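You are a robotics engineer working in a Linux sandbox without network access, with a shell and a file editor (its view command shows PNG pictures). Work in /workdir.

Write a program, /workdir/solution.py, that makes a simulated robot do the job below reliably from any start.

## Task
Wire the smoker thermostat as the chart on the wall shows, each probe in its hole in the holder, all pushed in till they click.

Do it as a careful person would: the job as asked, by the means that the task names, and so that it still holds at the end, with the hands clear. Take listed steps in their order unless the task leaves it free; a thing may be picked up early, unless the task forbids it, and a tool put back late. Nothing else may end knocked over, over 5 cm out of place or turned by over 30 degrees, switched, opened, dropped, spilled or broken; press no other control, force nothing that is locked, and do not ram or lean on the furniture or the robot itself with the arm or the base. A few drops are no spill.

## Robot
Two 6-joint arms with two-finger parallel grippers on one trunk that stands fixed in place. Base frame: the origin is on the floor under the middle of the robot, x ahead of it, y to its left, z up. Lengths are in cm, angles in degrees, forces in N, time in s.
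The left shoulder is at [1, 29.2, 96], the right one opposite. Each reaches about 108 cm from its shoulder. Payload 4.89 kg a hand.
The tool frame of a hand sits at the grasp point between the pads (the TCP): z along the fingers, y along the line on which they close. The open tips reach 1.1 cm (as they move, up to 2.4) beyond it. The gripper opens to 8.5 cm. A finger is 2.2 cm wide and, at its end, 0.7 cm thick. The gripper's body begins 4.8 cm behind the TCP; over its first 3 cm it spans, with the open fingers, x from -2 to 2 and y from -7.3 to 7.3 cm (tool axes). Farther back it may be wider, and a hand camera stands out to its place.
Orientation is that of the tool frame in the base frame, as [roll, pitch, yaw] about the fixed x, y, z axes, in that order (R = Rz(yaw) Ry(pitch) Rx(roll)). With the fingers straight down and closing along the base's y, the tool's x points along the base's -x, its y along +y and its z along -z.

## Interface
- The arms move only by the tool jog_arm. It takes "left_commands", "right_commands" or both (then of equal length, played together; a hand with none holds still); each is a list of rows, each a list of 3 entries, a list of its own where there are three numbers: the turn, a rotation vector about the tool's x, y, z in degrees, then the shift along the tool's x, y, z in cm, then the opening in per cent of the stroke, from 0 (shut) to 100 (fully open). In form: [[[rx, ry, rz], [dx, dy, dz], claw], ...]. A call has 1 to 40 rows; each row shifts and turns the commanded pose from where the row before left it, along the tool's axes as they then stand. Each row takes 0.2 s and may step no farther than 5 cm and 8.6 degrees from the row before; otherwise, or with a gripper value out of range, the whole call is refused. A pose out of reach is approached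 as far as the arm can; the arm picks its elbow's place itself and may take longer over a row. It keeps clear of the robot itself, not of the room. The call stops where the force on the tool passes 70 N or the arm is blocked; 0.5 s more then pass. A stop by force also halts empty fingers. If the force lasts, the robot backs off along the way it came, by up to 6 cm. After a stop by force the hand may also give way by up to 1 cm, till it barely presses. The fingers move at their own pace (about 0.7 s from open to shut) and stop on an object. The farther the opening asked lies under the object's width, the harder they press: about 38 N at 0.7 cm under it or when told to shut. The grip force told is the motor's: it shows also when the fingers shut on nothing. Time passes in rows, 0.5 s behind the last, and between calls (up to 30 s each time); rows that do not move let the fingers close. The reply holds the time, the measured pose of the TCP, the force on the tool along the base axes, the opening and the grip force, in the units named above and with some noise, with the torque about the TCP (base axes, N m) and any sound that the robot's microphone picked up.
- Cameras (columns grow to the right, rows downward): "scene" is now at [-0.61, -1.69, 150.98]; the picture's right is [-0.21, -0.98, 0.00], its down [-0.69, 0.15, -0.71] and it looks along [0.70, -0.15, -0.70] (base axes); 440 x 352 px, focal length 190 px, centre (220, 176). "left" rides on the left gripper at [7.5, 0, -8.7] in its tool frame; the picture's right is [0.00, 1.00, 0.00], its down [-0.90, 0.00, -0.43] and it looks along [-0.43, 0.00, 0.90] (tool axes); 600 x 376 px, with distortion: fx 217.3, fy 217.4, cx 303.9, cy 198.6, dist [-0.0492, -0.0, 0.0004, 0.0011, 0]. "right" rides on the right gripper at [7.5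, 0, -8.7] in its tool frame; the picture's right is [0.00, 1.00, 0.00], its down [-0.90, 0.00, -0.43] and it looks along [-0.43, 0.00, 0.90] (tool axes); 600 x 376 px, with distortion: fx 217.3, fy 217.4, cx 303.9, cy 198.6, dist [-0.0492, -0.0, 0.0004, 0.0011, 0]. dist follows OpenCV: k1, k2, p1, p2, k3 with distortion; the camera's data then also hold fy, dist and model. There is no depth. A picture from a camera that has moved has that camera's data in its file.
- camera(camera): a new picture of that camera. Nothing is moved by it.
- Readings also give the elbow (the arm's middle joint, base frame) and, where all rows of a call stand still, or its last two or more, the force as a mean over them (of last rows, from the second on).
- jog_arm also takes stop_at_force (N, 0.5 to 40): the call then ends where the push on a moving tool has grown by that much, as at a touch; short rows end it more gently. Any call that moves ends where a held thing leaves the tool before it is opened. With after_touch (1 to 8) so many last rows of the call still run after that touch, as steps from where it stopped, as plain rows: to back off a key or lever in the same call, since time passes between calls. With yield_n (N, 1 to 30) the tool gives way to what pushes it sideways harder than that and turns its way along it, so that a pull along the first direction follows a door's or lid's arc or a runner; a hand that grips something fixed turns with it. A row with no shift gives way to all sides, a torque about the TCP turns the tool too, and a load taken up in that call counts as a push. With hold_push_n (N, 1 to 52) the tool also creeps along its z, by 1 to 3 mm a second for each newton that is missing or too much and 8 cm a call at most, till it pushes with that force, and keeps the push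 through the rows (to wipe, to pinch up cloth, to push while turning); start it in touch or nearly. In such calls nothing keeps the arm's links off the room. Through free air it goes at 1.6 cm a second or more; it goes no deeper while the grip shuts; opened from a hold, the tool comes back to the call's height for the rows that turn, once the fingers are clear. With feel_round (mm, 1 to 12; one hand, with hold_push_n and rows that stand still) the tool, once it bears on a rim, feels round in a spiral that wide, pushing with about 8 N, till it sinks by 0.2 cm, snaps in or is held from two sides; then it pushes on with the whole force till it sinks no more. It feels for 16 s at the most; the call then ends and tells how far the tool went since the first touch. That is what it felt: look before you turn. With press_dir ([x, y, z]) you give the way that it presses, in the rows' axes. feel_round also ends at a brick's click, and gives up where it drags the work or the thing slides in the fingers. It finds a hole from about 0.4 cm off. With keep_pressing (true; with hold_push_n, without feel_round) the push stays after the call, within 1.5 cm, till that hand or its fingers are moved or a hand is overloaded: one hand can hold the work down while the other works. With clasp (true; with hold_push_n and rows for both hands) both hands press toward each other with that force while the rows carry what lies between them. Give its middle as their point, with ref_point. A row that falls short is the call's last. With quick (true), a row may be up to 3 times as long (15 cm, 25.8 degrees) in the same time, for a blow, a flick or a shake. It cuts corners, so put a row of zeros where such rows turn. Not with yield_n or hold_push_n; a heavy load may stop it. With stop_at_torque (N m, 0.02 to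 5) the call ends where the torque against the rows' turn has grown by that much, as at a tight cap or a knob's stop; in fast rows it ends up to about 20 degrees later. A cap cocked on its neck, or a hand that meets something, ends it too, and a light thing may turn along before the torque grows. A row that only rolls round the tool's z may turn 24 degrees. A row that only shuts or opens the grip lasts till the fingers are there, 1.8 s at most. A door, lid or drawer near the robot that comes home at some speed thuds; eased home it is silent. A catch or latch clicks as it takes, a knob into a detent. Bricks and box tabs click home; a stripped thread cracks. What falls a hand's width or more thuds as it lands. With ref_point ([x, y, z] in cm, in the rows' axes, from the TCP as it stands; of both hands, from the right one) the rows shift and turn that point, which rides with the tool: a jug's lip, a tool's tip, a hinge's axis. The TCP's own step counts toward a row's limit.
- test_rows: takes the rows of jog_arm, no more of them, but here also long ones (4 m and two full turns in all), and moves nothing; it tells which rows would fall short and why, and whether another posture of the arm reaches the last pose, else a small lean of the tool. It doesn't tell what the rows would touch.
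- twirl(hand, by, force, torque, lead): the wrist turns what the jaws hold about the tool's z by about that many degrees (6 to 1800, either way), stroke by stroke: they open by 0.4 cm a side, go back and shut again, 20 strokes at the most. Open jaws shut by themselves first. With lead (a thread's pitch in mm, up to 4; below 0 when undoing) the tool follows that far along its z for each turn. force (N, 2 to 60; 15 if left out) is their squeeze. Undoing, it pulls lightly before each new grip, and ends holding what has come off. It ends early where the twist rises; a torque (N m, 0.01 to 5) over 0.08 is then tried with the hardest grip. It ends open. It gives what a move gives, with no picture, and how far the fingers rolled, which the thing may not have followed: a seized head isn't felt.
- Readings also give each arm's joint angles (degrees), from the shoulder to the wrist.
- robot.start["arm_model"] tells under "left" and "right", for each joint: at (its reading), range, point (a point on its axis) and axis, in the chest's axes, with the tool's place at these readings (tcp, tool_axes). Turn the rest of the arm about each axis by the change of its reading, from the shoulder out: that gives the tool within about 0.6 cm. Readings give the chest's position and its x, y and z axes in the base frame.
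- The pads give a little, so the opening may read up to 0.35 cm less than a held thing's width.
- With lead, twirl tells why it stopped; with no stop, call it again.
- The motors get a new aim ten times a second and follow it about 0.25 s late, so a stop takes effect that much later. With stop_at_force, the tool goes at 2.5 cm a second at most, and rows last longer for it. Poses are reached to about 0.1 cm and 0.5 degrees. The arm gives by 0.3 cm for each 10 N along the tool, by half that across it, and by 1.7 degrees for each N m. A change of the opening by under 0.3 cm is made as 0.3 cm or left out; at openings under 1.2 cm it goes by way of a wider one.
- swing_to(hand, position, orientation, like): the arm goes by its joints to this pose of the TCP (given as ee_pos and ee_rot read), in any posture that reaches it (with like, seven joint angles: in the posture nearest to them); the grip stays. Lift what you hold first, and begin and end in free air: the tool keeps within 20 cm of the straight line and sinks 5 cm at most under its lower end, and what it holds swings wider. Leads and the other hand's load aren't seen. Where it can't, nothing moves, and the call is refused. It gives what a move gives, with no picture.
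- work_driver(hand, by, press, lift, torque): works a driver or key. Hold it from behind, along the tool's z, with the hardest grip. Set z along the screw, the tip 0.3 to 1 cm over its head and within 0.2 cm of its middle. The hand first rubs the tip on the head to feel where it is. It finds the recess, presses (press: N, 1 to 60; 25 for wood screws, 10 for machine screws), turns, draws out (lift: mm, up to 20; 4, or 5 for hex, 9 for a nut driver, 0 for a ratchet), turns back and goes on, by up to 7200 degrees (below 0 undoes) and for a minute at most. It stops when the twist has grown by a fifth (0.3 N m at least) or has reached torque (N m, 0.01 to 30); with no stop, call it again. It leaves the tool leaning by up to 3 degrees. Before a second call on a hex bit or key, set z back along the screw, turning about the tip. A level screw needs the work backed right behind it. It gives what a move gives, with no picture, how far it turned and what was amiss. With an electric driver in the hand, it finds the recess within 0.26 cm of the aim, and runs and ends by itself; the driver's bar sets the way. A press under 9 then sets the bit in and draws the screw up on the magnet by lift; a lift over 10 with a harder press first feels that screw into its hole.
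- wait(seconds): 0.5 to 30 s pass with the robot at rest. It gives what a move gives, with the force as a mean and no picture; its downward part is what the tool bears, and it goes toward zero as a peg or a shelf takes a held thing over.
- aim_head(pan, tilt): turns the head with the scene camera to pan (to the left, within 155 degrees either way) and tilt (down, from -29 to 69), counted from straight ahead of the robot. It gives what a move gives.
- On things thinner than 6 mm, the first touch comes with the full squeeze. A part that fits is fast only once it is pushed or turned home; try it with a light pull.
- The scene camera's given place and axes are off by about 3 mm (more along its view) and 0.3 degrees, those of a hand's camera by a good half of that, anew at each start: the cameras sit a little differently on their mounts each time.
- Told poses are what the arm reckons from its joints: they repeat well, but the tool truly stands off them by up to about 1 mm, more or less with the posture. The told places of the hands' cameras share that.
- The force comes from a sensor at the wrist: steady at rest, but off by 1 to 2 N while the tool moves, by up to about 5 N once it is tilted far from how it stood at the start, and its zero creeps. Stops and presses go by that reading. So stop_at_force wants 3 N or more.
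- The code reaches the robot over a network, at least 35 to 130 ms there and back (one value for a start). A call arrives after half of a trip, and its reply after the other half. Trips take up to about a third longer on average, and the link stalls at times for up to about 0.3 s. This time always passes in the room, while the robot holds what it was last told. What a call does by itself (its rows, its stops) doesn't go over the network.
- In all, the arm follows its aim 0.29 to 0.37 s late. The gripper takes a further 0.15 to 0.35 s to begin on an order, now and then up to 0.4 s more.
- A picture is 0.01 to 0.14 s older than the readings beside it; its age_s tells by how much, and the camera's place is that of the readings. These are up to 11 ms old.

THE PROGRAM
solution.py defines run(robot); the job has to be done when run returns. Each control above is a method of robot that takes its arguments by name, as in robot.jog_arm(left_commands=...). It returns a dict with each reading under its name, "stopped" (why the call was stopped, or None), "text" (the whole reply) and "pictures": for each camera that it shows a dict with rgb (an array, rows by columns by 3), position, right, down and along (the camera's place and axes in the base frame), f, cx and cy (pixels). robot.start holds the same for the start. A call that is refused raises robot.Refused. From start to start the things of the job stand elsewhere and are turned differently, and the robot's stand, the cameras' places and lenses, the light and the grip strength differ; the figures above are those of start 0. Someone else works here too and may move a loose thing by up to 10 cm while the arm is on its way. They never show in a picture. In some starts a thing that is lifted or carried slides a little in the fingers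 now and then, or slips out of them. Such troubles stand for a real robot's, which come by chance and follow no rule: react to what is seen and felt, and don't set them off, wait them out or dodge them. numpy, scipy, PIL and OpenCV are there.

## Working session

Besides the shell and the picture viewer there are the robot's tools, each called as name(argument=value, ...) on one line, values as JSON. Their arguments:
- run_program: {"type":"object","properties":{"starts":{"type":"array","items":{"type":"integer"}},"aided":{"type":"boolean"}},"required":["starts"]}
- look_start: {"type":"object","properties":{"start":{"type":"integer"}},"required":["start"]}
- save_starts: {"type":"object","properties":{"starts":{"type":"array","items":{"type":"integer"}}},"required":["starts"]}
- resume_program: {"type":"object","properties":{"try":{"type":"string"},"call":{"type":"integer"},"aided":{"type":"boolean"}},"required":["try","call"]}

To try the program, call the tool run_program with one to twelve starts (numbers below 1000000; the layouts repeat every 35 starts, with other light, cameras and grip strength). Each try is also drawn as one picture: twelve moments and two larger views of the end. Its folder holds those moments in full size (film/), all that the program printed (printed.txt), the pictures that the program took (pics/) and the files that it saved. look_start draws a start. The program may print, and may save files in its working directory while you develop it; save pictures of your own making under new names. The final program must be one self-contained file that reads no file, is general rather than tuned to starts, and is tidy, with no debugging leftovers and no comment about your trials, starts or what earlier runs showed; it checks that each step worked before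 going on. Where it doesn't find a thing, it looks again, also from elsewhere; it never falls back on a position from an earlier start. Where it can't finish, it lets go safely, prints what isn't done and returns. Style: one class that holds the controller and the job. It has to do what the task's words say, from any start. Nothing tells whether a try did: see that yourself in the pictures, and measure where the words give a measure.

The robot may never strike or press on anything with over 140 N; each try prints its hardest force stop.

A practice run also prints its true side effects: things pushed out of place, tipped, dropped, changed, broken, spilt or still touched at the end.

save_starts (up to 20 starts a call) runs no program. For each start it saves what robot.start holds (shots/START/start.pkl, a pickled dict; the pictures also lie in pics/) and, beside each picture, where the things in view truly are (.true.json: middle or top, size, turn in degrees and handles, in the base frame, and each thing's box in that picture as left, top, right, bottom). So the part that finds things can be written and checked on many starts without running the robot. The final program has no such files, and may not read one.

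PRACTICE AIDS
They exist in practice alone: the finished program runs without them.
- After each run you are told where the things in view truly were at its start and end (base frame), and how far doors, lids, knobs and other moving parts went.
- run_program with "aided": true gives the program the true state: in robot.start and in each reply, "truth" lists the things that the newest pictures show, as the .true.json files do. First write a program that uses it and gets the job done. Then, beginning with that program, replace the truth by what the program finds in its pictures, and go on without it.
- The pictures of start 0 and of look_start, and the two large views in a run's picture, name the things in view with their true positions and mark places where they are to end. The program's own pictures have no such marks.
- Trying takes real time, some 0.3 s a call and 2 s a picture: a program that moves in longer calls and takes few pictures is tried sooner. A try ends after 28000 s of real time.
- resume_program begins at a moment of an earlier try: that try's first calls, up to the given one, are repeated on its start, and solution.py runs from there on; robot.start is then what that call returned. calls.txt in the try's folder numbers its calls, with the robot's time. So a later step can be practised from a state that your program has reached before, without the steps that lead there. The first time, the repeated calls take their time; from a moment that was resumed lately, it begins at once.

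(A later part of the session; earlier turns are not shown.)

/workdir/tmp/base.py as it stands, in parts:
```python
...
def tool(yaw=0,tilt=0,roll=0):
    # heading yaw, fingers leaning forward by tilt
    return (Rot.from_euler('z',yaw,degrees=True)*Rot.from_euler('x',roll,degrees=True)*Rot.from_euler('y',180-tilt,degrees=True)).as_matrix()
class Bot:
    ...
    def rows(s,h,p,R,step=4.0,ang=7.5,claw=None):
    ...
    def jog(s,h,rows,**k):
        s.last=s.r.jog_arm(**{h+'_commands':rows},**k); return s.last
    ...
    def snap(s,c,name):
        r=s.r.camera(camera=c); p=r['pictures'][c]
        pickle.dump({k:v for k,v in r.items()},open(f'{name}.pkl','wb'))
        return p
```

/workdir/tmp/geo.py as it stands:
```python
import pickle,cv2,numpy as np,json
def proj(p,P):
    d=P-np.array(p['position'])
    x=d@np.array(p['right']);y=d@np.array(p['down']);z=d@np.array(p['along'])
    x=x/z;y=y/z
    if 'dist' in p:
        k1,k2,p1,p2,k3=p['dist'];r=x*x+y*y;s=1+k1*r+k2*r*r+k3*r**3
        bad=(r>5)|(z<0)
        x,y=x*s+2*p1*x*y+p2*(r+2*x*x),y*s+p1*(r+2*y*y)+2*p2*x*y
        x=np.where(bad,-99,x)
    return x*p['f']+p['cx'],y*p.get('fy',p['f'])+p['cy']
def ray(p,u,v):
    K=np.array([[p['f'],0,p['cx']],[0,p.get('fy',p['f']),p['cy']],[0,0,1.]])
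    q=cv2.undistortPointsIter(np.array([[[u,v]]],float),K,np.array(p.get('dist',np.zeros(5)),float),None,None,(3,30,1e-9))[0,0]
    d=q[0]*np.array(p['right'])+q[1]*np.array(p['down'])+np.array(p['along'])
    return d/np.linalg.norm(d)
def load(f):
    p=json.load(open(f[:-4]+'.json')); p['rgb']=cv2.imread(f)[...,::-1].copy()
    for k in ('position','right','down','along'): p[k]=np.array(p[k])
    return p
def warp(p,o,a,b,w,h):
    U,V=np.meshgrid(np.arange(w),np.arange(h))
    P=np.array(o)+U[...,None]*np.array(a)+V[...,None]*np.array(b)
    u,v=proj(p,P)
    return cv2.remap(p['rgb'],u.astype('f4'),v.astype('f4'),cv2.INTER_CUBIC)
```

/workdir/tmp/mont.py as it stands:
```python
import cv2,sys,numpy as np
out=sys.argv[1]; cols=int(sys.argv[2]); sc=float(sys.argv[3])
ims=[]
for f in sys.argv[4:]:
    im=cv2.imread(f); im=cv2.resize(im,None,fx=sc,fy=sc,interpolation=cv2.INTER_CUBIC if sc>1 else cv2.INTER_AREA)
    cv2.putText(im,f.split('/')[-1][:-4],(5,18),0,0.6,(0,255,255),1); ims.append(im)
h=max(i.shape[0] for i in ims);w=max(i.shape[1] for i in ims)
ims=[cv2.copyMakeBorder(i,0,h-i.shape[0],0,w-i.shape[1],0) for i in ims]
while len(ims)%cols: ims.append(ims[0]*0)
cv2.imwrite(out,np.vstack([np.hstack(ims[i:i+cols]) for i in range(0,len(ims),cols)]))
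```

run_program(starts=[3], aided=true)

```text
start 3: the program ran to its end; ended at 276 s after 206 calls; force stops 0; side effects: none; picture: runs/007_start3/film.png
truly, at the start (base frame, cm): black lead middle [61.6, 12.9, 74.1]; black plug middle [71.4, 12.9, 74.7], turned -105.0 degrees; black plug middle [70.1, 8.0, 74.7], turned -105.0 degrees; white lead middle [69.0, -3.1, 74.4]; white plug middle [77.6, 2.1, 74.7], turned -74.0 degrees; white plug middle [78.7, -3.1, 74.7], turned -79.0 degrees; red lead middle [71.2, -8.0, 74.3]; red plug middle [81.5, -7.5, 74.7], turned -101.0 degrees; red probe middle [80.8, -12.6, 74.7], turned -101.0 degrees; blue lead middle [70.2, -28.4, 74.3]; blue plug middle [78.3, -22.0, 74.7], turned -65.0 degrees; blue probe middle [80.7, -26.5, 74.7], turned -65.0 degrees; yellow lead middle [66.4, -34.1, 74.4]; yellow plug middle [76.6, -33.1, 74.7], turned -99.0 degrees; yellow probe middle [76.3, -38.3, 74.7], turned -97.0 degrees; drip pan middle [53.2, 35.2, 76.1], turned 0.0 degrees
truly, at the end (base frame, cm): black lead middle [73.9, 15.5, 75.7]; black plug middle [86.5, 12.0, 78.9], turned -90.0 degrees; black plug middle [71.5, 5.9, 74.7], turned -162.0 degrees; white lead middle [68.9, -3.7, 74.3]; white plug middle [77.6, 2.0, 74.7], turned -74.0 degrees; white plug middle [78.4, -3.8, 74.7], turned -66.0 degrees; red lead middle [75.4, -26.4, 76.0]; red plug middle [78.6, -13.1, 74.7], turned -30.0 degrees; red probe middle [88.5, -32.2, 79.0], turned -90.0 degrees; blue lead middle [75.1, -23.1, 75.3]; blue plug middle [86.7, -17.8, 78.9], turned -90.0 degrees; blue probe middle [82.7, -27.1, 74.7], turned -80.0 degrees; yellow lead middle [66.4, -33.8, 74.3]; yellow plug middle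 [76.6, -32.9, 74.7], turned -104.0 degrees; yellow probe middle [76.3, -38.3, 74.7], turned -97.0 degrees; chimney cap middle [84.7, 28.5, 76.6], turned -90.0 degrees
179.8] F [-5.56, 3.27, 1.03] T [0.05, 0.05, 0.1] open 1.41  None 219.7
  off [-0.26 -0.01] -> [ 0.29 -0.04  0.03]  [85.1, 11.96, 81.06] [179.8, 14.6, -179.8] F [-8.37, 4.69, 1.58] T [0.07, 0.14, 0.18] open 1.41  None 224.0
  off [-0.39 -0.02] -> [ 0.02 -0.33  0.02]  [84.83, 11.67, 81.05] [179.9, 15.1, -179.8] F [-1.6, 0.7, 0.1] T [-0.06, 0.0, 0.01] open 1.41 stopped in row 7 (le None 227.7
  off [-0.46  0.02] -> [ 0.05 -0.45 -0.03]  [84.86, 11.55, 81.0] [179.7, 14.1, -179.8] F [-0.3, 0.3, 0.1] T [-0.05, -0.03, 0.01] open 1.41 stopped in row 8 (le None 231.4
  off [0.06 0.17] -> [0.32 0.   0.15]  [85.13, 12.0, 81.18] [-179.6, 14.3, -179.8] F [-6.64, -0.9, 0.92] T [-0.08, 0.1, -0.04] open 1.41  None 235.7
  off [-0.06  0.23] -> [ 0.3  -0.02  0.26]  [85.11, 11.98, 81.29] [179.8, 14.5, -179.9] F [-6.64, 1.09, 0.89] T [-0.02, 0.05, 0.03] open 1.41  None 240.0
  off [0.06 0.32] -> [0.29 0.02 0.28]  [85.1, 12.02, 81.31] [-179.7, 14.6, 179.8] F [-7.85, 1.83, 0.36] T [-0.06, 0.1, 0.05] open 1.41  None 244.3
  off [-0.01  0.47] -> [ 0.29 -0.01  0.39]  [85.1, 11.99, 81.42] [-179.7, 14.6, -179.7] F [-7.93, 0.99, -0.8] T [-0.02, 0.13, 0.03] open 1.41  None 248.6
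  off [ 0.01 -0.16] -> [ 0.08 -0.05 -0.12]  [84.89, 11.95, 80.91] [179.7, 14.1, 179.7] F [-0.9, 0.2, 0.1] T [-0.05, -0.02, 0.0] open 1.41 stopped in row 8 (le None 252.3
  off [ 0.03 -0.34] -> [ 0.07 -0.03 -0.26]  [84.88, 11.97, 80.77] [-179.7, 14.3, -179.8] F [-1.8, -0.3, -0.5] T [-0.02, -0.04, 0.01] open 1.41 stopped in row 8 (le None 256.1
  off [ 0.   -0.37] -> [ 0.05 -0.04 -0.33]  [84.86, 11.96, 80.7] [179.9, 14.5, -179.9] F [-2.2, 0.3, 0.0] T [-0.03, -0.04, 0.01] open 1.41 stopped in row 8 (le None 259.8
  off [ 0.01 -0.43] -> [ 0.02 -0.06 -0.42]  [84.83, 11.94, 80.61] [179.9, 14.9, -179.9] F [-2.1, 0.6, -0.2] T [-0.05, -0.03, 0.02] open 1.41 stopped in row 7 (le None 263.5
[('black plug', [85.0, 12.0, 79.1], -91.0, 79)]
push [85.87, 11.97, 81.08] [179.6, 14.0, 180.0] F [-4.2, 0.7, 0.7] T [-0.06, 0.05, -0.01] open 1.41 stopped in row 8 (le snap 267.8
[ 1.06 -0.03  0.05]
wait [85.84, 11.97, 81.05] [179.7, 14.8, -180.0] F [-3.8, 0.53, 0.59] T [-0.07, 0.09, -0.03] open 1.41  None 268.8
pull [85.83, 11.97, 81.04] [179.7, 15.0, -180.0] F [-0.55, 0.2, -0.08] T [-0.07, 0.05, -0.01] open 1.41  None 270.2
pull [85.82, 11.98, 81.03] [179.8, 15.2, 180.0] F [5.74, -0.83, -3.03] T [-0.08, -0.07, -0.04] open 1.41  None 271.7
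[('black plug', [86.5, 12.0, 78.9], -90.0, 92), ('black plug', [71.5, 5.9, 74.7], -162.0, 90)]
```

```bash
cd /workdir; sed -E 's/\[-?1[78][0-9.]+, ([0-9.]+), (-?[0-9.]+)\]/p\1/; s/open [0-9.]+//; s/T \[[^]]*\]//; s/\]  \[[^]]*\]/]/' runs/007_start3/printed.txt | cut -c1-170
```

```text
shut [78.08, -12.12, 76.68] p14.9 F [-0.22, -0.1, 0.33]    None 7.5
pre [79.83, -32.2, 80.92] p15.1 F [0.0, 0.6, -0.3]    None 14.0
[('red plug', [80.2, -10.6, 74.7], -28.0, 90), ('red probe', [82.6, -32.2, 78.9], -90.0, 90)]
  off [-0.06  0.02] -> [ 0.57  0.01 -0.01] p14.7 F [-0.6, 1.16, -2.04]    None 17.5
  off [ 0.16 -0.06] -> [ 0.52  0.11 -0.05] p14.9 F [-1.02, -1.58, -0.14]    None 22.0
  off [ 0.22 -0.01] -> [ 0.47  0.14 -0.06] p15.2 F [-1.08, -2.76, -0.89]    None 26.5
  off [0.27 0.03] -> [ 0.44  0.22 -0.04] p15.2 F [-1.21, -2.61, -0.2]    None 31.1
  off [ 0.45 -0.03] -> [-0.09  0.42  0.  ] p15.3 F [-1.6, 0.4, -0.2]   stopped in row 7 (ri None 34.9
  off [-0.1   0.03] -> [-0.09 -0.18  0.07] p15.0 F [-0.9, 0.2, -0.4]   stopped in row 6 (ri None 38.4
  off [-0.24  0.  ] -> [-0.06 -0.28  0.06] p14.8 F [-0.9, 0.1, -0.4]   stopped in row 7 (ri None 42.0
  off [-0.41 -0.01] -> [-0.06 -0.34  0.06] p14.6 F [-1.1, 0.1, -0.8]   stopped in row 7 (ri None 45.6
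  off [-0.42  0.  ] -> [-0.1  -0.42  0.01] p15.1 F [-1.5, 0.2, -0.1]   stopped in row 7 (ri None 49.1
  off [0.04 0.06] -> [0.47 0.12 0.04] p14.9 F [-0.94, 1.44, -1.53]    None 53.4
  off [0.01 0.24] -> [0.53 0.04 0.11] p14.8 F [-0.88, 0.36, -3.0]    None 57.9
  off [-0.09  0.36] -> [-0.09 -0.03  0.42] p14.9 F [-0.8, 0.3, -0.6]   stopped in row 7 (ri None 61.7
  off [-0.08  0.5 ] -> [-0.07 -0.02  0.54] p14.8 F [-1.0, 0.4, -0.5]   stopped in row 7 (ri None 65.3
  off [ 0.01 -0.12] -> [-0.08  0.03 -0.15] p15.3 F [-1.6, 0.6, -0.2]   stopped in row 7 (ri None 68.8
  off [-0.04 -0.25] -> [-0.09  0.05 -0.26] p14.9 F [-1.3, 0.3, -0.5]   stopped in row 6 (ri None 72.4
  off [-0.04 -0.38] -> [-0.07  0.02 -0.35] p14.8 F [-1.4, -0.1, -0.4]   stopped in row 7 (ri None 76.0
  off [-0.03 -0.46] -> [-0.08  0.03 -0.51] p14.8 F [-1.3, 0.0, -0.5]   stopped in row 7 (ri None 79.5
[('red plug', [79.9, -11.5, 74.7], -27.0, 90), ('red probe', [83.1, -32.2, 79.0], -90.0, 88)]
push [85.77, -32.21, 80.96] p14.4 F [-5.2, 1.0, 0.4]   stopped in row 22 (r snap 86.3
[ 4.96  0.09 -0.07]
wait [85.76, -32.22, 80.94] p14.6 F [-4.19, 1.14, -0.53]    None 87.4
pull [85.75, -32.22, 80.92] p14.9 F [2.99, 0.96, -2.98]    None 88.8
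pull [85.72, -32.22, 80.92] p15.0 F [6.29, 0.95, -3.22]    None 90.2
[('red plug', [79.9, -11.8, 74.7], -22.0, 90), ('red probe', [88.5, -32.2, 79.0], -90.0, 91)]
shut [77.44, -22.46, 76.73] p15.0 F [0.11, 0.25, 0.01]    None 100.9
pre [83.44, -17.84, 81.1] p15.4 F [-0.2, -0.1, -0.3]    None 105.2
[('blue plug', [84.4, -17.8, 79.0], -90.0, 91), ('blue probe', [82.6, -27.1, 74.7], -80.0, 90)]
  off [0.03 0.04] -> [ 0.36 -0.01  0.02] p14.8 F [-4.86, -0.01, 0.66]    None 108.7
  off [ 0.12 -0.08] -> [ 0.07  0.07 -0.05] p15.1 F [-1.2, -2.7, 1.6]   stopped in row 7 (ri None 112.3
  off [ 0.26 -0.03] -> [-0.05  0.24 -0.05] p15.0 F [-1.1, 0.1, 0.0]   stopped in row 7 (ri None 116.1
  off [ 0.39 -0.03] -> [-0.07  0.35 -0.1 ] p14.8 F [-0.6, 0.2, -0.1]   stopped in row 7 (ri None 119.7
  off [0.42 0.03] -> [-0.03  0.46 -0.05] p14.4 F [-0.6, 0.0, 0.1]   stopped in row 7 (ri None 123.2
  off [-0.14 -0.06] -> [ 0.36 -0.02  0.02] p14.8 F [-4.8, 2.24, 0.93]    None 127.5
  off [-0.28 -0.05] -> [-0.03 -0.19 -0.03] p14.7 F [-1.3, 1.8, -0.7]   stopped in row 7 (ri None 131.1
  off [-0.3   0.07] -> [-0.05 -0.32 -0.02] p14.7 F [-1.4, 0.6, 0.1]   stopped in row 7 (ri None 134.8
  off [-0.38 -0.03] -> [-0.06 -0.41 -0.03] p14.8 F [-1.5, 0.4, 0.2]   stopped in row 7 (ri None 138.4
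  off [0.07 0.19] -> [0.35 0.01 0.05] p14.4 F [-3.99, -1.26, -1.11]    None 142.7
  off [0.05 0.25] -> [0.34 0.01 0.06] p14.4 F [-4.12, -1.7, -3.23]    None 147.0
  off [0.05 0.44] -> [-0.07 -0.05  0.4 ] p15.0 F [-0.7, 0.4, 0.2]   stopped in row 7 (ri None 150.5
  off [-0.01  0.45] -> [-0.05 -0.02  0.49] p15.0 F [-1.0, 0.4, -0.3]   stopped in row 7 (ri None 154.1
  off [ 0.02 -0.12] -> [-0.03  0.06 -0.11] p15.1 F [-0.2, 0.3, 0.1]   stopped in row 7 (ri None 157.7
  off [-0.02 -0.34] -> [-0.09 -0.07 -0.34] p15.0 F [-0.9, 0.3, -0.3]   stopped in row 7 (ri None 161.4
  off [-0.05 -0.34] -> [-0.05 -0.02 -0.42] p14.5 F [-0.2, 0.0, -0.4]   stopped in row 7 (ri None 165.1
  off [-0.03 -0.44] -> [-0.07 -0.04 -0.51] p15.0 F [-1.5, 0.2, -0.4]   stopped in row 7 (ri None 168.8
[('blue plug', [84.8, -17.8, 78.9], -90.0, 90), ('blue probe', [82.7, -27.1, 74.7], -80.0, 90)]
push [85.8, -17.81, 81.05] p14.5 F [-2.5, 0.0, 1.7]   stopped in row 10 (r snap 173.3
[ 1.39 -0.01  0.02]
wait [85.78, -17.82, 81.02] p15.0 F [-0.79, -0.08, 1.41]    None 174.4
pull [85.77, -17.82, 81.01] p15.2 F [3.59, 0.3, 0.06]    None 175.8
pull [85.76, -17.82, 81.0] p15.3 F [6.81, 0.5, -0.66]    None 177.2
[('blue plug', [86.7, -17.8, 78.9], -90.0, 92), ('blue probe', [82.7, -27.1, 74.7], -80.0, 90)]
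shut [70.68, 12.98, 76.68] p14.8 F [-0.19, -0.05, 0.52]    None 190.6
pre [83.83, 11.9, 81.02] p15.2 F [-0.4, 0.1, 0.0]    None 196.0
[('black plug', [84.5, 11.9, 79.0], -91.0, 91), ('black plug', [71.3, 6.2, 74.7], -151.0, 90)]
  off [0.08 0.01] -> [0.29 0.   0.03] p14.4 F [-7.41, -1.23, 1.19]    None 199.5
  off [0.17 0.01] -> [0.29 0.01 0.04] p14.7 F [-6.24, -3.16, 0.21]    None 203.8
  off [0.3  0.02] -> [ 0.28  0.04 -0.01] p14.9 F [-7.13, -3.24, 0.24]    None 208.1
  off [ 0.37 -0.03] -> [ 0.01  0.34 -0.01] p14.9 F [-0.7, 0.2, -0.3]   stopped in row 7 (le None 211.8
  off [0.39 0.01] -> [ 0.01  0.42 -0.07] p14.9 F [-1.5, 0.0, 0.5]   stopped in row 7 (le None 215.4
  off [-0.19  0.03] -> [ 0.3  -0.05  0.03] p14.6 F [-5.56, 3.27, 1.03]    None 219.7
  off [-0.26 -0.01] -> [ 0.29 -0.04  0.03] p14.6 F [-8.37, 4.69, 1.58]    None 224.0
  off [-0.39 -0.02] -> [ 0.02 -0.33  0.02] p15.1 F [-1.6, 0.7, 0.1]   stopped in row 7 (le None 227.7
  off [-0.46  0.02] -> [ 0.05 -0.45 -0.03] p14.1 F [-0.3, 0.3, 0.1]   stopped in row 8 (le None 231.4
  off [0.06 0.17] -> [0.32 0.   0.15] p14.3 F [-6.64, -0.9, 0.92]    None 235.7
  off [-0.06  0.23] -> [ 0.3  -0.02  0.26] p14.5 F [-6.64, 1.09, 0.89]    None 240.0
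  off [0.06 0.32] -> [0.29 0.02 0.28] p14.6 F [-7.85, 1.83, 0.36]    None 244.3
  off [-0.01  0.47] -> [ 0.29 -0.01  0.39] p14.6 F [-7.93, 0.99, -0.8]    None 248.6
  off [ 0.01 -0.16] -> [ 0.08 -0.05 -0.12] p14.1 F [-0.9, 0.2, 0.1]   stopped in row 8 (le None 252.3
  off [ 0.03 -0.34] -> [ 0.07 -0.03 -0.26] p14.3 F [-1.8, -0.3, -0.5]   stopped in row 8 (le None 256.1
  off [ 0.   -0.37] -> [ 0.05 -0.04 -0.33] p14.5 F [-2.2, 0.3, 0.0]   stopped in row 8 (le None 259.8
  off [ 0.01 -0.43] -> [ 0.02 -0.06 -0.42] p14.9 F [-2.1, 0.6, -0.2]   stopped in row 7 (le None 263.5
[('black plug', [85.0, 12.0, 79.1], -91.0, 79)]
push [85.87, 11.97, 81.08] p14.0 F [-4.2, 0.7, 0.7]   stopped in row 8 (le snap 267.8
[ 1.06 -0.03  0.05]
wait [85.84, 11.97, 81.05] p14.8 F [-3.8, 0.53, 0.59]    None 268.8
pull [85.83, 11.97, 81.04] p15.0 F [-0.55, 0.2, -0.08]    None 270.2
pull [85.82, 11.98, 81.03] p15.2 F [5.74, -0.83, -3.03]    None 271.7
[('black plug', [86.5, 12.0, 78.9], -90.0, 92), ('black plug', [71.5, 5.9, 74.7], -162.0, 90)]
```

```bash
cd /workdir; cat tmp/base.py - > solution.py <<'E'
def go(b,h,p,R,step=4,**k):
    b.jog(h,b.rows(h,np.array(p,float),R,step)+k.pop('extra',[]),**k)
def rays(p,u,v):
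    K=np.array([[p['f'],0,p['cx']],[0,p.get('fy',p['f']),p['cy']],[0,0,1.]])
    q=cv2.undistortPoints(np.stack([u,v],-1).astype(float)[:,None],K,np.array(p.get('dist',np.zeros(5)),float))[:,0]
    return q[:,:1]*p['right']+q[:,1:]*p['down']+p['along']
def run(robot):
    b=Bot(robot)
    go(b,'left',[60,8,100],tool(0,25))
    p=b.snap('left','c0')
    im=cv2.GaussianBlur(p['rgb'].astype('f4'),(0,0),1)+4
    m=((im[...,1]>1.25*im[...,0])&(im[...,1]>1.15*im[...,2])&(im[...,1]>30)).astype('u1')
    n,lab,st,_=cv2.connectedComponentsWithStats(m); k=1+np.argmax(st[1:,4])
    v,u=np.nonzero(lab==k); d=rays(p,u,v); P=p['position']+d*((74-p['position'][2])/d[:,2:])
    x=np.percentile(P[:,0],1); near=P[P[:,0]<x+3]; y=np.mean(np.percentile(near[:,1],[2,98]))
    print('battery',x,y)
    X0=88.2+5*round((x-88.2)/5); Y0=-14+5*round((y-12)/5); print(X0,Y0)
    for h,ys in (('left',(22,6)),('right',(-19,-4))):
        for i,y in enumerate(ys):
            go(b,h,[X0-13,Y0+y,93],tool(0,5)); b.snap(h,f'o_{h}{i}')
        for i,y in enumerate({'left':(4,21),'right':(-4,-18)}[h]):
            go(b,h,[X0-8,Y0+y,83],tool(0,30)); b.snap(h,f'h_{h}{i}')
        go(b,h,[X0-10,Y0+y,81],tool(0,12),claw=100); b.snap(h,f'n_{h}')
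        b.jog(h,[[[0,0,0],[0,0,0],16]]); b.snap(h,f'f_{h}')
        go(b,h,[60,28 if h=='left' else -28,105],tool(0,5),claw=100)
E
```

```text
(no output)
```

run_program(starts=[0,2,5,11,17,23,25,28], aided=true)

```text
start 0: the program ran to its end; ended at 29 s after 28 calls; force stops 6, the hardest at 131 N; side effects: none; picture: runs/008_start0/film.png
truly, at the start (base frame, cm): black lead middle [62.2, 12.0, 74.2]; black plug middle [72.0, 12.5, 74.7], turned -102.0 degrees; black plug middle [70.9, 7.5, 74.7], turned -102.0 degrees; white lead middle [72.6, -1.5, 74.3]; white plug middle [79.8, 5.2, 74.7], turned -62.0 degrees; white plug middle [82.2, 0.6, 74.7], turned -62.0 degrees; red lead middle [67.2, -15.0, 74.3]; red plug middle [74.7, -7.8, 74.7], turned -60.0 degrees; red probe middle [77.5, -12.2, 74.7], turned -60.0 degrees; blue lead middle [70.3, -20.1, 74.4]; blue plug middle [80.1, -23.5, 74.7], turned -123.0 degrees; blue probe middle [77.5, -28.0, 74.7], turned -123.0 degrees; yellow lead middle [82.1, -45.2, 74.3]; yellow plug middle [91.4, -40.6, 74.7], turned -78.0 degrees; yellow probe middle [92.8, -45.6, 74.7], turned -78.0 degrees; drip pan middle [53.2, 35.2, 76.1], turned 0.0 degrees
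truly, at the end (base frame, cm): black lead middle [62.2, 12.0, 74.2]; black plug middle [72.0, 12.5, 74.7], turned -102.0 degrees; black plug middle [70.9, 7.5, 74.7], turned -102.0 degrees; white lead middle [72.6, -1.5, 74.3]; white plug middle [79.8, 5.2, 74.7], turned -62.0 degrees; white plug middle [82.2, 0.6, 74.7], turned -62.0 degrees; red lead middle [67.2, -15.0, 74.3]; red plug middle [74.7, -7.8, 74.7], turned -60.0 degrees; red probe middle [77.5, -12.2, 74.7], turned -60.0 degrees; blue lead middle [70.3, -20.1, 74.4]; blue plug middle [80.1, -23.5, 74.7], turned -123.0 degrees; blue probe middle [77.5, -28.0, 74.7], turned -123.0 degrees; yellow lead middle [82.1, -45.2, 74.3]; yellow plug middle [91.4, -40.6, 74.7], turned -78.0 degrees; yellow probe middle [92.8, -45.6, 74.7], turned -78.0 degrees; drip pan middle [53.2, 35.2, 76.1], turned 0.0 degrees
battery 101.29367893259189 13.300568366798018
103.2 -14

start 2: the program ran to its end; ended at 28 s after 28 calls; force stops 7, the hardest at 98 N; side effects: none; picture: runs/008_start2/film.png
truly, at the start (base frame, cm): black lead middle [64.8, 12.2, 74.2]; black plug middle [74.6, 13.7, 74.7], turned -97.0 degrees; black plug middle [74.0, 8.5, 74.7], turned -97.0 degrees; white lead middle [67.7, -1.4, 74.3]; white plug middle [76.6, 2.7, 74.7], turned -79.0 degrees; white plug middle [77.6, -1.9, 74.7], turned -82.0 degrees; red lead middle [66.6, -10.4, 74.3]; red plug middle [77.0, -8.9, 74.7], turned -95.0 degrees; red probe middle [76.5, -14.1, 74.7], turned -98.0 degrees; blue lead middle [63.1, -18.1, 74.4]; blue plug middle [73.4, -18.6, 74.7], turned -107.0 degrees; blue probe middle [72.2, -23.6, 74.7], turned -108.0 degrees; yellow lead middle [72.5, -27.4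, 74.5]; yellow plug middle [83.2, -28.7, 74.7], turned -126.0 degrees; yellow probe middle [80.4, -33.1, 74.7], turned -126.0 degrees; drip pan middle [53.2, 35.2, 76.1], turned 0.0 degrees
truly, at the end (base frame, cm): black lead middle [64.8, 12.2, 74.2]; black plug middle [74.6, 13.7, 74.7], turned -97.0 degrees; black plug middle [74.0, 8.5, 74.7], turned -97.0 degrees; white lead middle [67.7, -1.4, 74.3]; white plug middle [76.6, 2.7, 74.7], turned -79.0 degrees; white plug middle [77.6, -1.9, 74.7], turned -82.0 degrees; red lead middle [66.6, -10.4, 74.3]; red plug middle [77.0, -8.9, 74.7], turned -95.0 degrees; red probe middle [76.5, -14.1, 74.7], turned -98.0 degrees; blue lead middle [63.1, -18.1, 74.4]; blue plug middle [73.4, -18.6, 74.7], turned -107.0 degrees; blue probe middle [72.2, -23.6, 74.7], turned -108.0 degrees; yellow lead middle [72.5, -27.4, 74.5]; yellow plug middle [83.2, -28.7, 74.7], turned -126.0 degrees; yellow probe middle [80.4, -33.1, 74.7], turned -126.0 degrees; chimney cap middle [84.7, 28.5, 76.6], turned -90.0 degrees
battery 100.87200258067845 13.73046716836627
103.2 -14

start 5: the program ran to its end; ended at 30 s after 28 calls; force stops 6, the hardest at 134 N; side effects: none; picture: runs/008_start5/film.png
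truly, at the start (base frame, cm): black lead middle [61.5, 13.1, 74.3]; black plug middle [71.3, 13.1, 74.7], turned -106.0 degrees; black plug middle [69.9, 8.1, 74.7], turned -106.0 degrees; white lead middle [60.1, -1.4, 74.3]; white plug middle [69.0, 2.7, 74.7], turned -81.0 degrees; white plug middle [69.9, -2.4, 74.7], turned -81.0 degrees; red lead middle [59.2, -14.1, 74.3]; red plug middle [67.9, -8.6, 74.7], turned -71.0 degrees; red probe middle [69.8, -13.4, 74.7], turned -71.0 degrees; blue lead middle [54.8, -23.3, 74.3]; blue plug middle [64.9, -21.0, 74.7], turned -91.0 degrees; blue probe middle [65.1, -26.2, 74.7], turned -91.0 degrees; yellow lead middle [55.9, -35.4, 74.3]; yellow plug middle [66.2, -36.0, 74.7], turned -107.0 degrees; yellow probe middle [65.0, -41.0, 74.7], turned -107.0 degrees; chimney cap middle [74.7, 28.5, 76.6], turned -90.0 degrees
truly, at the end (base frame, cm): black lead middle [61.5, 13.1, 74.3]; black plug middle [71.3, 13.1, 74.7], turned -106.0 degrees; black plug middle [69.9, 8.1, 74.7], turned -106.0 degrees; white lead middle [60.1, -1.4, 74.3]; white plug middle [69.0, 2.7, 74.7], turned -81.0 degrees; white plug middle [69.9, -2.4, 74.7], turned -81.0 degrees; red lead middle [59.2, -14.1, 74.3]; red plug middle [67.9, -8.6, 74.7], turned -71.0 degrees; red probe middle [69.8, -13.4, 74.7], turned -71.0 degrees; blue lead middle [54.8, -23.3, 74.3]; blue plug middle [64.9, -21.0, 74.7], turned -91.0 degrees; blue probe middle [65.1, -26.2, 74.7], turned -91.0 degrees; yellow lead middle [55.9, -35.4, 74.3]; yellow plug middle [66.2, -36.0, 74.7], turned -107.0 degrees; yellow probe middle [65.0, -41.0, 74.7], turned -107.0 degrees; lid thermometer middle [74.7, 35.2, 76.7], turned -90.0 degrees
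battery 89.44171848518636 13.215818384444887
88.2 -14

start 11: the program ran to its end; ended at 30 s after 28 calls; force stops 0; side effects: none; picture: runs/008_start11/film.png
truly, at the start (base frame, cm): black lead middle [71.2, 10.8, 74.3]; black plug middle [80.4, 14.4, 74.7], turned -84.0 degrees; black plug middle [81.0, 9.3, 74.7], turned -84.0 degrees; white lead middle [70.3, -6.2, 74.3]; white plug middle [79.7, -3.1, 74.7], turned -87.0 degrees; white plug middle [80.0, -8.2, 74.7], turned -87.0 degrees; red lead middle [73.0, -9.2, 74.3]; red plug middle [82.8, -12.8, 74.7], turned -124.0 degrees; red probe middle [80.1, -17.2, 74.7], turned -123.0 degrees; blue lead middle [68.7, -26.6, 74.3]; blue plug middle [79.0, -27.9, 74.7], turned -111.0 degrees; blue probe middle [77.4, -32.9, 74.7], turned -111.0 degrees; yellow lead middle [65.3, -38.9, 74.3]; yellow plug middle [75.6, -37.8, 74.7], turned -98.0 degrees; yellow probe middle [75.2, -43.0, 74.7], turned -98.0 degrees; drip pan middle [53.2, 30.2, 76.1], turned 0.0 degrees
truly, at the end (base frame, cm): black lead middle [71.2, 10.8, 74.3]; black plug middle [80.4, 14.4, 74.7], turned -84.0 degrees; black plug middle [81.0, 9.3, 74.7], turned -84.0 degrees; white lead middle [70.3, -6.2, 74.3]; white plug middle [79.7, -3.1, 74.7], turned -87.0 degrees; white plug middle [80.0, -8.2, 74.7], turned -87.0 degrees; red lead middle [73.0, -9.2, 74.3]; red plug middle [82.8, -12.8, 74.7], turned -124.0 degrees; red probe middle [80.1, -17.2, 74.7], turned -123.0 degrees; blue lead middle [68.7, -26.6, 74.3]; blue plug middle [79.0, -27.9, 74.7], turned -111.0 degrees; blue probe middle [77.4, -32.9, 74.7], turned -111.0 degrees; yellow lead middle [65.3, -38.9, 74.3]; yellow plug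 middle [75.6, -37.8, 74.7], turned -98.0 degrees; yellow probe middle [75.2, -43.0, 74.7], turned -98.0 degrees; drip pan middle [53.2, 30.2, 76.1], turned 0.0 degrees
battery 93.04020532145906 9.141782956513172
93.2 -19

start 17: the program ran to its end; ended at 29 s after 28 calls; force stops 6, the hardest at 77 N; side effects: none; picture: runs/008_start17/film.png
truly, at the start (base frame, cm): black lead middle [61.9, 8.1, 74.3]; black plug middle [71.2, 11.3, 74.7], turned -86.0 degrees; black plug middle [71.6, 6.2, 74.7], turned -86.0 degrees; white lead middle [66.1, -4.1, 74.3]; white plug middle [75.8, -2.6, 74.7], turned -97.0 degrees; white plug middle [75.2, -7.7, 74.7], turned -97.0 degrees; red lead middle [65.6, -15.4, 74.3]; red plug middle [75.8, -13.4, 74.7], turned -94.0 degrees; red probe middle [75.8, -18.6, 74.7], turned -93.0 degrees; blue lead middle [62.3, -23.8, 74.5]; blue plug middle [72.1, -26.1, 74.7], turned -118.0 degrees; blue probe middle [70.3, -31.1, 74.7], turned -117.0 degrees; yellow lead middle [65.0, -48.1, 74.3]; yellow plug middle [73.7, -42.4, 74.7], turned -71.0 degrees; yellow probe middle [75.6, -47.2, 74.7], turned -71.0 degrees; drip pan middle [48.2, 30.2, 76.1], turned 0.0 degrees
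truly, at the end (base frame, cm): black lead middle [61.9, 8.1, 74.3]; black plug middle [71.2, 11.3, 74.7], turned -86.0 degrees; black plug middle [71.6, 6.2, 74.7], turned -86.0 degrees; white lead middle [66.1, -4.1, 74.3]; white plug middle [75.8, -2.6, 74.7], turned -97.0 degrees; white plug middle [75.2, -7.7, 74.7], turned -97.0 degrees; red lead middle [65.6, -15.4, 74.3]; red plug middle [75.8, -13.4, 74.7], turned -94.0 degrees; red probe middle [75.8, -18.6, 74.7], turned -93.0 degrees; blue lead middle [62.3, -23.8, 74.5]; blue plug middle [72.1, -26.1, 74.7], turned -118.0 degrees; blue probe middle [70.3, -31.1, 74.7], turned -117.0 degrees; yellow lead middle [65.0, -48.1, 74.3]; yellow plug middle [73.7, -42.4, 74.7], turned -71.0 degrees; yellow probe middle [75.6, -47.2, 74.7], turned -71.0 degrees; cooking grate middle [65.3, 33.2, 75.9], turned -90.0 degrees
battery 95.18931080492662 6.262806039748197
93.2 -19

start 23: the program ran to its end; ended at 29 s after 28 calls; force stops 0; side effects: none; picture: runs/008_start23/film.png
truly, at the start (base frame, cm): black lead middle [63.9, 17.2, 74.3]; black plug middle [73.6, 15.3, 74.7], turned -116.0 degrees; black plug middle [71.3, 10.7, 74.7], turned -116.0 degrees; white lead middle [60.6, -6.0, 74.4]; white plug middle [68.2, 1.2, 74.7], turned -54.0 degrees; white plug middle [70.0, -4.6, 74.7], turned -64.0 degrees; red lead middle [61.3, -6.6, 74.4]; red plug middle [71.4, -9.8, 74.7], turned -122.0 degrees; red probe middle [68.5, -14.1, 74.7], turned -117.0 degrees; blue lead middle [58.4, -28.3, 74.3]; blue plug middle [67.9, -24.2, 74.7], turned -80.0 degrees; blue probe middle [69.0, -29.3, 74.7], turned -81.0 degrees; yellow lead middle [63.5, -33.9, 74.3]; yellow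 plug middle [73.8, -34.7, 74.7], turned -108.0 degrees; yellow probe middle [72.4, -39.7, 74.7], turned -109.0 degrees; chimney cap middle [74.7, 28.5, 76.6], turned -90.0 degrees
truly, at the end (base frame, cm): black lead middle [63.9, 17.2, 74.3]; black plug middle [73.6, 15.3, 74.7], turned -116.0 degrees; black plug middle [71.3, 10.7, 74.7], turned -116.0 degrees; white lead middle [60.6, -6.0, 74.4]; white plug middle [68.2, 1.2, 74.7], turned -54.0 degrees; white plug middle [70.0, -4.6, 74.7], turned -64.0 degrees; red lead middle [61.3, -6.6, 74.4]; red plug middle [71.4, -9.8, 74.7], turned -122.0 degrees; red probe middle [68.5, -14.1, 74.7], turned -117.0 degrees; blue lead middle [58.4, -28.3, 74.3]; blue plug middle [67.9, -24.2, 74.7], turned -80.0 degrees; blue probe middle [69.0, -29.3, 74.7], turned -81.0 degrees; yellow lead middle [63.5, -33.9, 74.3]; yellow plug middle [73.8, -34.7, 74.7], turned -108.0 degrees; yellow probe middle [72.4, -39.7, 74.7], turned -109.0 degrees; lid thermometer middle [74.7, 35.2, 76.7], turned -90.0 degrees
battery 80.78813245715705 12.794783762824672
83.2 -14

start 25: the program ran to its end; ended at 27 s after 28 calls; force stops 0; side effects: none; picture: runs/008_start25/film.png
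truly, at the start (base frame, cm): black lead middle [66.7, 10.1, 74.4]; black plug middle [75.0, 15.4, 74.7], turned -73.0 degrees; black plug middle [76.5, 10.4, 74.7], turned -75.0 degrees; white lead middle [70.6, 5.1, 74.3]; white plug middle [80.4, 4.0, 74.7], turned -112.0 degrees; white plug middle [78.4, -0.8, 74.7], turned -112.0 degrees; red lead middle [71.8, -7.0, 74.3]; red probe middle [80.8, -12.7, 74.7], turned -108.0 degrees; blue lead middle [63.4, -19.6, 74.2]; blue plug middle [73.7, -19.3, 74.7], turned -102.0 degrees; blue probe middle [72.9, -24.4, 74.7], turned -102.0 degrees; yellow lead middle [65.4, -33.8, 74.3]; yellow plug middle [75.7, -33.5, 74.7], turned -102.0 degrees; yellow probe middle [75.0, -38.6, 74.7], turned -102.0 degrees; drip pan middle [53.2, 35.2, 76.1], turned 0.0 degrees; cooking grate middle [70.3, 38.2, 75.9], turned -90.0 degrees
truly, at the end (base frame, cm): black lead middle [66.7, 10.1, 74.4]; black plug middle [75.0, 15.4, 74.7], turned -73.0 degrees; black plug middle [76.5, 10.4, 74.7], turned -75.0 degrees; white lead middle [70.6, 5.1, 74.3]; white plug middle [80.4, 4.0, 74.7], turned -112.0 degrees; white plug middle [78.4, -0.8, 74.7], turned -112.0 degrees; red lead middle [71.8, -7.0, 74.3]; red plug middle [82.1, -7.7, 74.7], turned -108.0 degrees; red probe middle [80.8, -12.7, 74.7], turned -108.0 degrees; blue lead middle [63.4, -19.6, 74.2]; blue plug middle [73.7, -19.3, 74.7], turned -102.0 degrees; blue probe middle [72.9, -24.4, 74.7], turned -102.0 degrees; yellow lead middle [65.4, -33.8, 74.3]; yellow plug middle [75.7, -33.5, 74.7], turned -102.0 degrees; yellow probe middle [75.0, -38.6, 74.7], turned -102.0 degrees; drip pan middle [53.2, 35.2, 76.1], turned 0.0 degrees
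battery 89.91079008306916 12.06945657731469
88.2 -14

start 28: the program ran to its end; ended at 26 s after 28 calls; force stops 6, the hardest at 97 N; side effects: none; picture: runs/008_start28/film.png
truly, at the start (base frame, cm): black lead middle [72.7, 3.9, 74.2]; black plug middle [80.8, 8.7, 74.7], turned -76.0 degrees; black plug middle [82.9, 4.1, 74.7], turned -77.0 degrees; white lead middle [75.1, 0.3, 74.5]; white plug middle [85.7, -4.0, 74.7], turned -117.0 degrees; white plug middle [79.9, -6.1, 74.7], turned -120.0 degrees; red lead middle [70.4, -25.8, 74.3]; red plug middle [77.2, -18.1, 74.7], turned -56.0 degrees; red probe middle [80.5, -22.2, 74.7], turned -56.0 degrees; blue lead middle [70.4, -29.8, 74.5]; blue plug middle [80.4, -31.5, 74.7], turned -111.0 degrees; blue probe middle [79.1, -36.5, 74.7], turned -114.0 degrees; yellow lead middle [72.9, -51.3, 74.3]; yellow plug middle [82.6, -47.7, 74.7], turned -83.0 degrees; yellow probe middle [83.5, -52.8, 74.7], turned -83.0 degrees; drip pan middle [53.2, 25.2, 76.1], turned 0.0 degrees
truly, at the end (base frame, cm): black lead middle [72.7, 3.9, 74.2]; black plug middle [80.8, 8.7, 74.7], turned -76.0 degrees; black plug middle [82.9, 4.1, 74.7], turned -77.0 degrees; white lead middle [75.1, 0.3, 74.5]; white plug middle [85.7, -4.0, 74.7], turned -117.0 degrees; white plug middle [79.9, -6.1, 74.7], turned -120.0 degrees; red lead middle [70.4, -25.8, 74.3]; red plug middle [77.2, -18.1, 74.7], turned -56.0 degrees; red probe middle [80.5, -22.2, 74.7], turned -56.0 degrees; blue lead middle [70.4, -29.8, 74.5]; blue plug middle [80.4, -31.5, 74.7], turned -111.0 degrees; blue probe middle [79.1, -36.5, 74.7], turned -114.0 degrees; yellow lead middle [72.9, -51.3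, 74.3]; yellow plug middle [82.6, -47.7, 74.7], turned -83.0 degrees; yellow probe middle [83.5, -52.8, 74.7], turned -83.0 degrees; chimney cap middle [84.7, 18.5, 76.6], turned -90.0 degrees
battery 102.76374323470458 -0.20264455713929808
103.2 -24
```

```bash
cd /workdir; python3 tmp/mont.py tmp/a.png 3 0.9 $(for s in 0 2 5 11 17 28; do ls runs/008_start$s/pics/*left.png | sed -n 2p; done); python3 - <<'E'
import sys; sys.path.insert(0,'/workdir/tmp')
from geo import *
import glob
st={0:(88.2,-14),2:(88.2,-14),5:(78.2,-14),11:(88.2,-19),17:(83.2,-19),23:(78.2,-14),25:(88.2,-14),28:(88.2,-24)}
for s,(X,Y) in st.items():
    p=pickle.load(open(f'/workdir/runs/008_start{s}/c0.pkl','rb'))['pictures']['left']
    o=[]
    for P in ([X,Y+23,75.2],[X,Y+23.2,78.5],[X+4,Y+26,82.5],[X-3,Y+30,74]):
        u,v=proj(p,np.array(P)); o.append(p['rgb'][int(v)-1:int(v)+2,int(u)-1:int(u)+2].mean((0,1)).round())
    print(s,*o)
E
```

```text
0 [63. 77. 48.] [71. 89. 55.] [ 85. 118.  82.] [170. 136.  87.]
2 [69. 84. 50.] [80. 98. 59.] [ 92. 126.  84.] [184. 146.  89.]
5 [71. 81. 48.] [83. 97. 57.] [ 99. 130.  85.] [191. 151.  90.]
11 [42. 51. 29.] [55. 70. 42.] [64. 89. 60.] [126.  98.  62.]
17 [66. 76. 45.] [82. 97. 59.] [ 96. 129.  89.] [194. 155.  98.]
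23 [49. 60. 37.] [53. 71. 44.] [67. 94. 65.] [114.  91.  63.]
25 [50. 63. 40.] [64. 80. 52.] [ 70. 101.  68.] [151. 120.  76.]
28 [58. 68. 38.] [73. 87. 55.] [ 87. 115.  79.] [158. 119.  72.]
```

View /workdir/tmp/a.png

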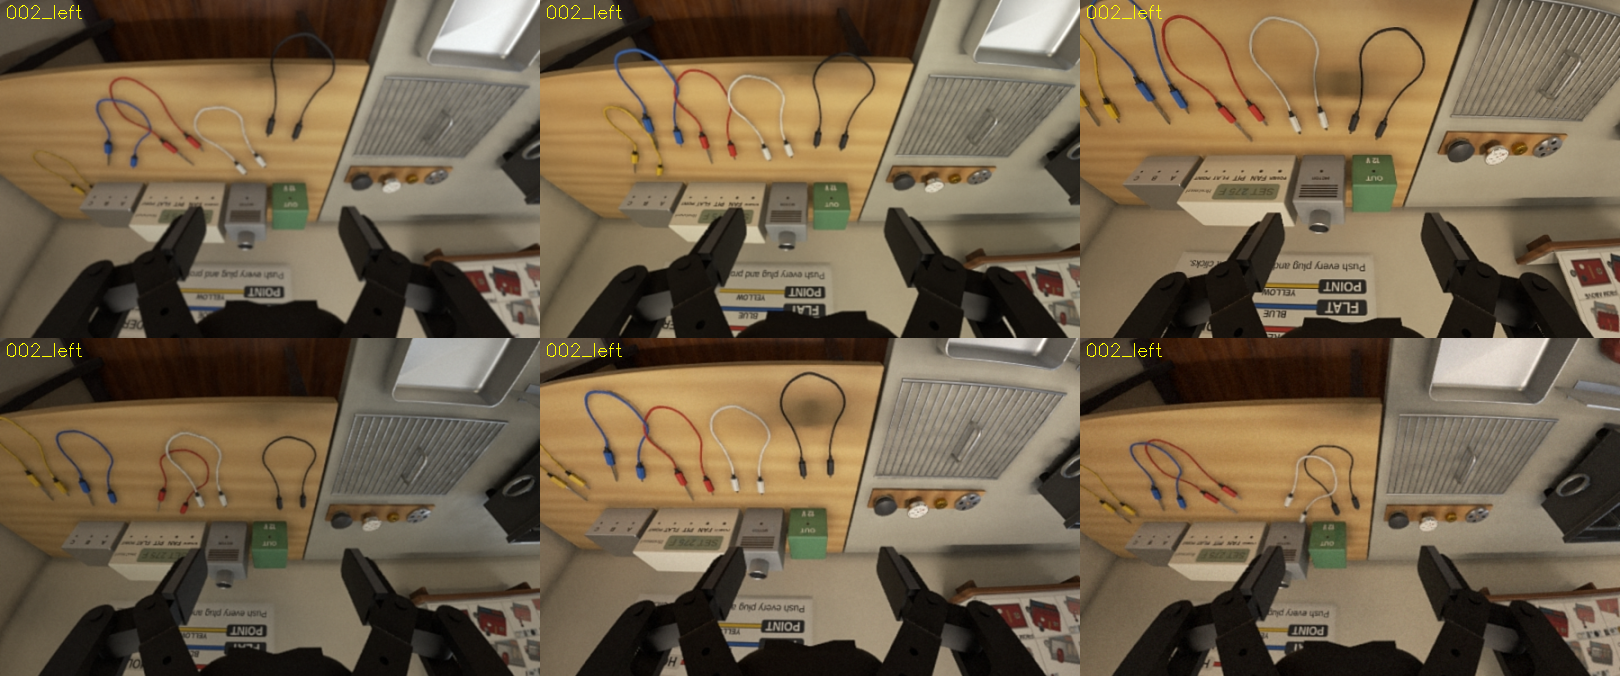

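```bash
cd /workdir
cat > tmp/data.py <<'E'
import sys,glob,pickle,json,numpy as np
sys.path.insert(0,'/workdir/tmp')
from geo import *
def ends(things):
    o=[]
    for t in things:
        c,k=(t['name'].split()+[''])[:2]
        if k in('plug','probe'):
            h=np.radians(t['yaw']+90); d=np.array([np.cos(h),np.sin(h),0])
            pin=round(t['size'][2]-4,1)
            o.append(dict(col=c,pin=pin,c=np.array(t['centre'])+d*(1-pin)/2,d=d,h=t['yaw']+90,tilt=t['tilt'],box='box' in t))
    return o
def station(s):
    th=[t for f in glob.glob(f'/workdir/shots/{s%35}/pics/*.true.json') for t in json.load(open(f))['things']]
    for t in th:
        ref={'drip pan':(53.2,35.2),'chimney cap':(84.7,28.5),'cooking grate':(70.3,38.2),'lid thermometer':(84.7,35.2),'fittings board':(84.7,38.2)}.get(t['name'])
        if ref: return 88.2+round(t['centre'][0]-ref[0]),-14+round(t['centre'][1]-ref[1])
    return {6:(88.2,-19),8:(83.2,-19)}.get(s%35)
def start_ends(s):
    th={}
    for f in glob.glob(f'/workdir/shots/{s%35}/pics/*.true.json'):
        for t in json.load(open(f))['things']: th[(t['name'],tuple(t['centre']))]=t
    return ends(th.values())
if __name__=='__main__':
    print({s:station(s) for s in range(35)})
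E
python3 tmp/data.py
cat > tmp/t.py <<'E'
import sys; sys.path.insert(0,'tmp')
from data import *
W=900;H=700
can=np.full((H,W*2,3),255,'u1')
cols=dict(black=(0,0,0),white=(200,0,200),red=(255,0,0),blue=(0,0,255),yellow=(200,180,0),wood=(150,220,150),boot=(0,160,160),pin=(255,120,0))
def plot(k,f,r=3):
    cv2.circle(can,(int(W*.45+f[0]*220),int(H*.65-f[1]*220)),r,cols[k],-1)
    cv2.circle(can,(int(W+W*.7+f[2]*220),int(H*.65-f[1]*220)),r,cols[k],-1)
for f in sorted(glob.glob('runs/008_start*/[coh]*.pkl')):
    s=int(f.split('start')[1].split('/')[0]); X,Y=station(s)
    r=pickle.load(open(f,'rb')); p=list(r['pictures'].values())[0]
    L=np.log(cv2.GaussianBlur(p['rgb'].astype('f4'),(0,0),0.7)+6)
    F=np.dstack([L[...,0]-L[...,1],L[...,2]-L[...,1],L[...,1]])
    g=np.stack(np.meshgrid(np.arange(X-26,X-1,.5),np.arange(Y-52,Y+35,.5),74.0),-1).reshape(-1,3)
    u,v=proj(p,g); ok=(u>0)&(u<599)&(v>0)&(v<220)
    if ok.sum()<50: continue
    w=F[v[ok].astype(int),u[ok].astype(int)]; w0=np.median(w,0)
    for x in w[::40]: plot('wood',x-w0,1)
    for e in start_ends(s):
        for k,o in ((e['col'],0),('boot',-2),('pin',4)):
            if k=='pin' and e['pin']<4: continue
            u,v=proj(p,e['c']+o*e['d'])
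            if 5<u<595 and 5<v<220: plot(k,F[int(round(float(v))),int(round(float(u)))]-w0)
for i in np.arange(-3,3,.5):
    for o,c in((0,.45),(W,.7)):
        x=int(o+W*c+i*220)
        if o<=x<o+W: cv2.putText(can,str(i),(x,H-5),0,.4,(0,0,0)); cv2.line(can,(x,0),(x,H-20),(220,220,220))
    y=int(H*.65-i*220); cv2.putText(can,str(i),(0,y),0,.4,(0,0,0)); cv2.line(can,(30,y),(2*W,y),(220,220,220))
cv2.imwrite('tmp/a.png',can[...,::-1])
E
python3 tmp/t.py
```

```text
{0: (88.2, -14), 1: (88.2, -14), 2: (88.2, -14), 3: (88.2, -14), 4: (88.2, -14), 5: (78.2, -14), 6: (88.2, -19), 7: (83.2, -14), 8: (83.2, -19), 9: (88.2, -14), 10: (78.2, -14), 11: (88.2, -19), 12: (83.2, -14), 13: (88.2, -14), 14: (88.2, -14), 15: (88.2, -14), 16: (88.2, -14), 17: (83.2, -19), 18: (83.2, -14), 19: (83.2, -19), 20: (83.2, -14), 21: (88.2, -14), 22: (88.2, -14), 23: (78.2, -14), 24: None, 25: (88.2, -14), 26: None, 27: (88.2, -14), 28: (88.2, -24), 29: (88.2, -14), 30: (88.2, -14), 31: None, 32: None, 33: (88.2, -14), 34: (88.2, -14)}
```

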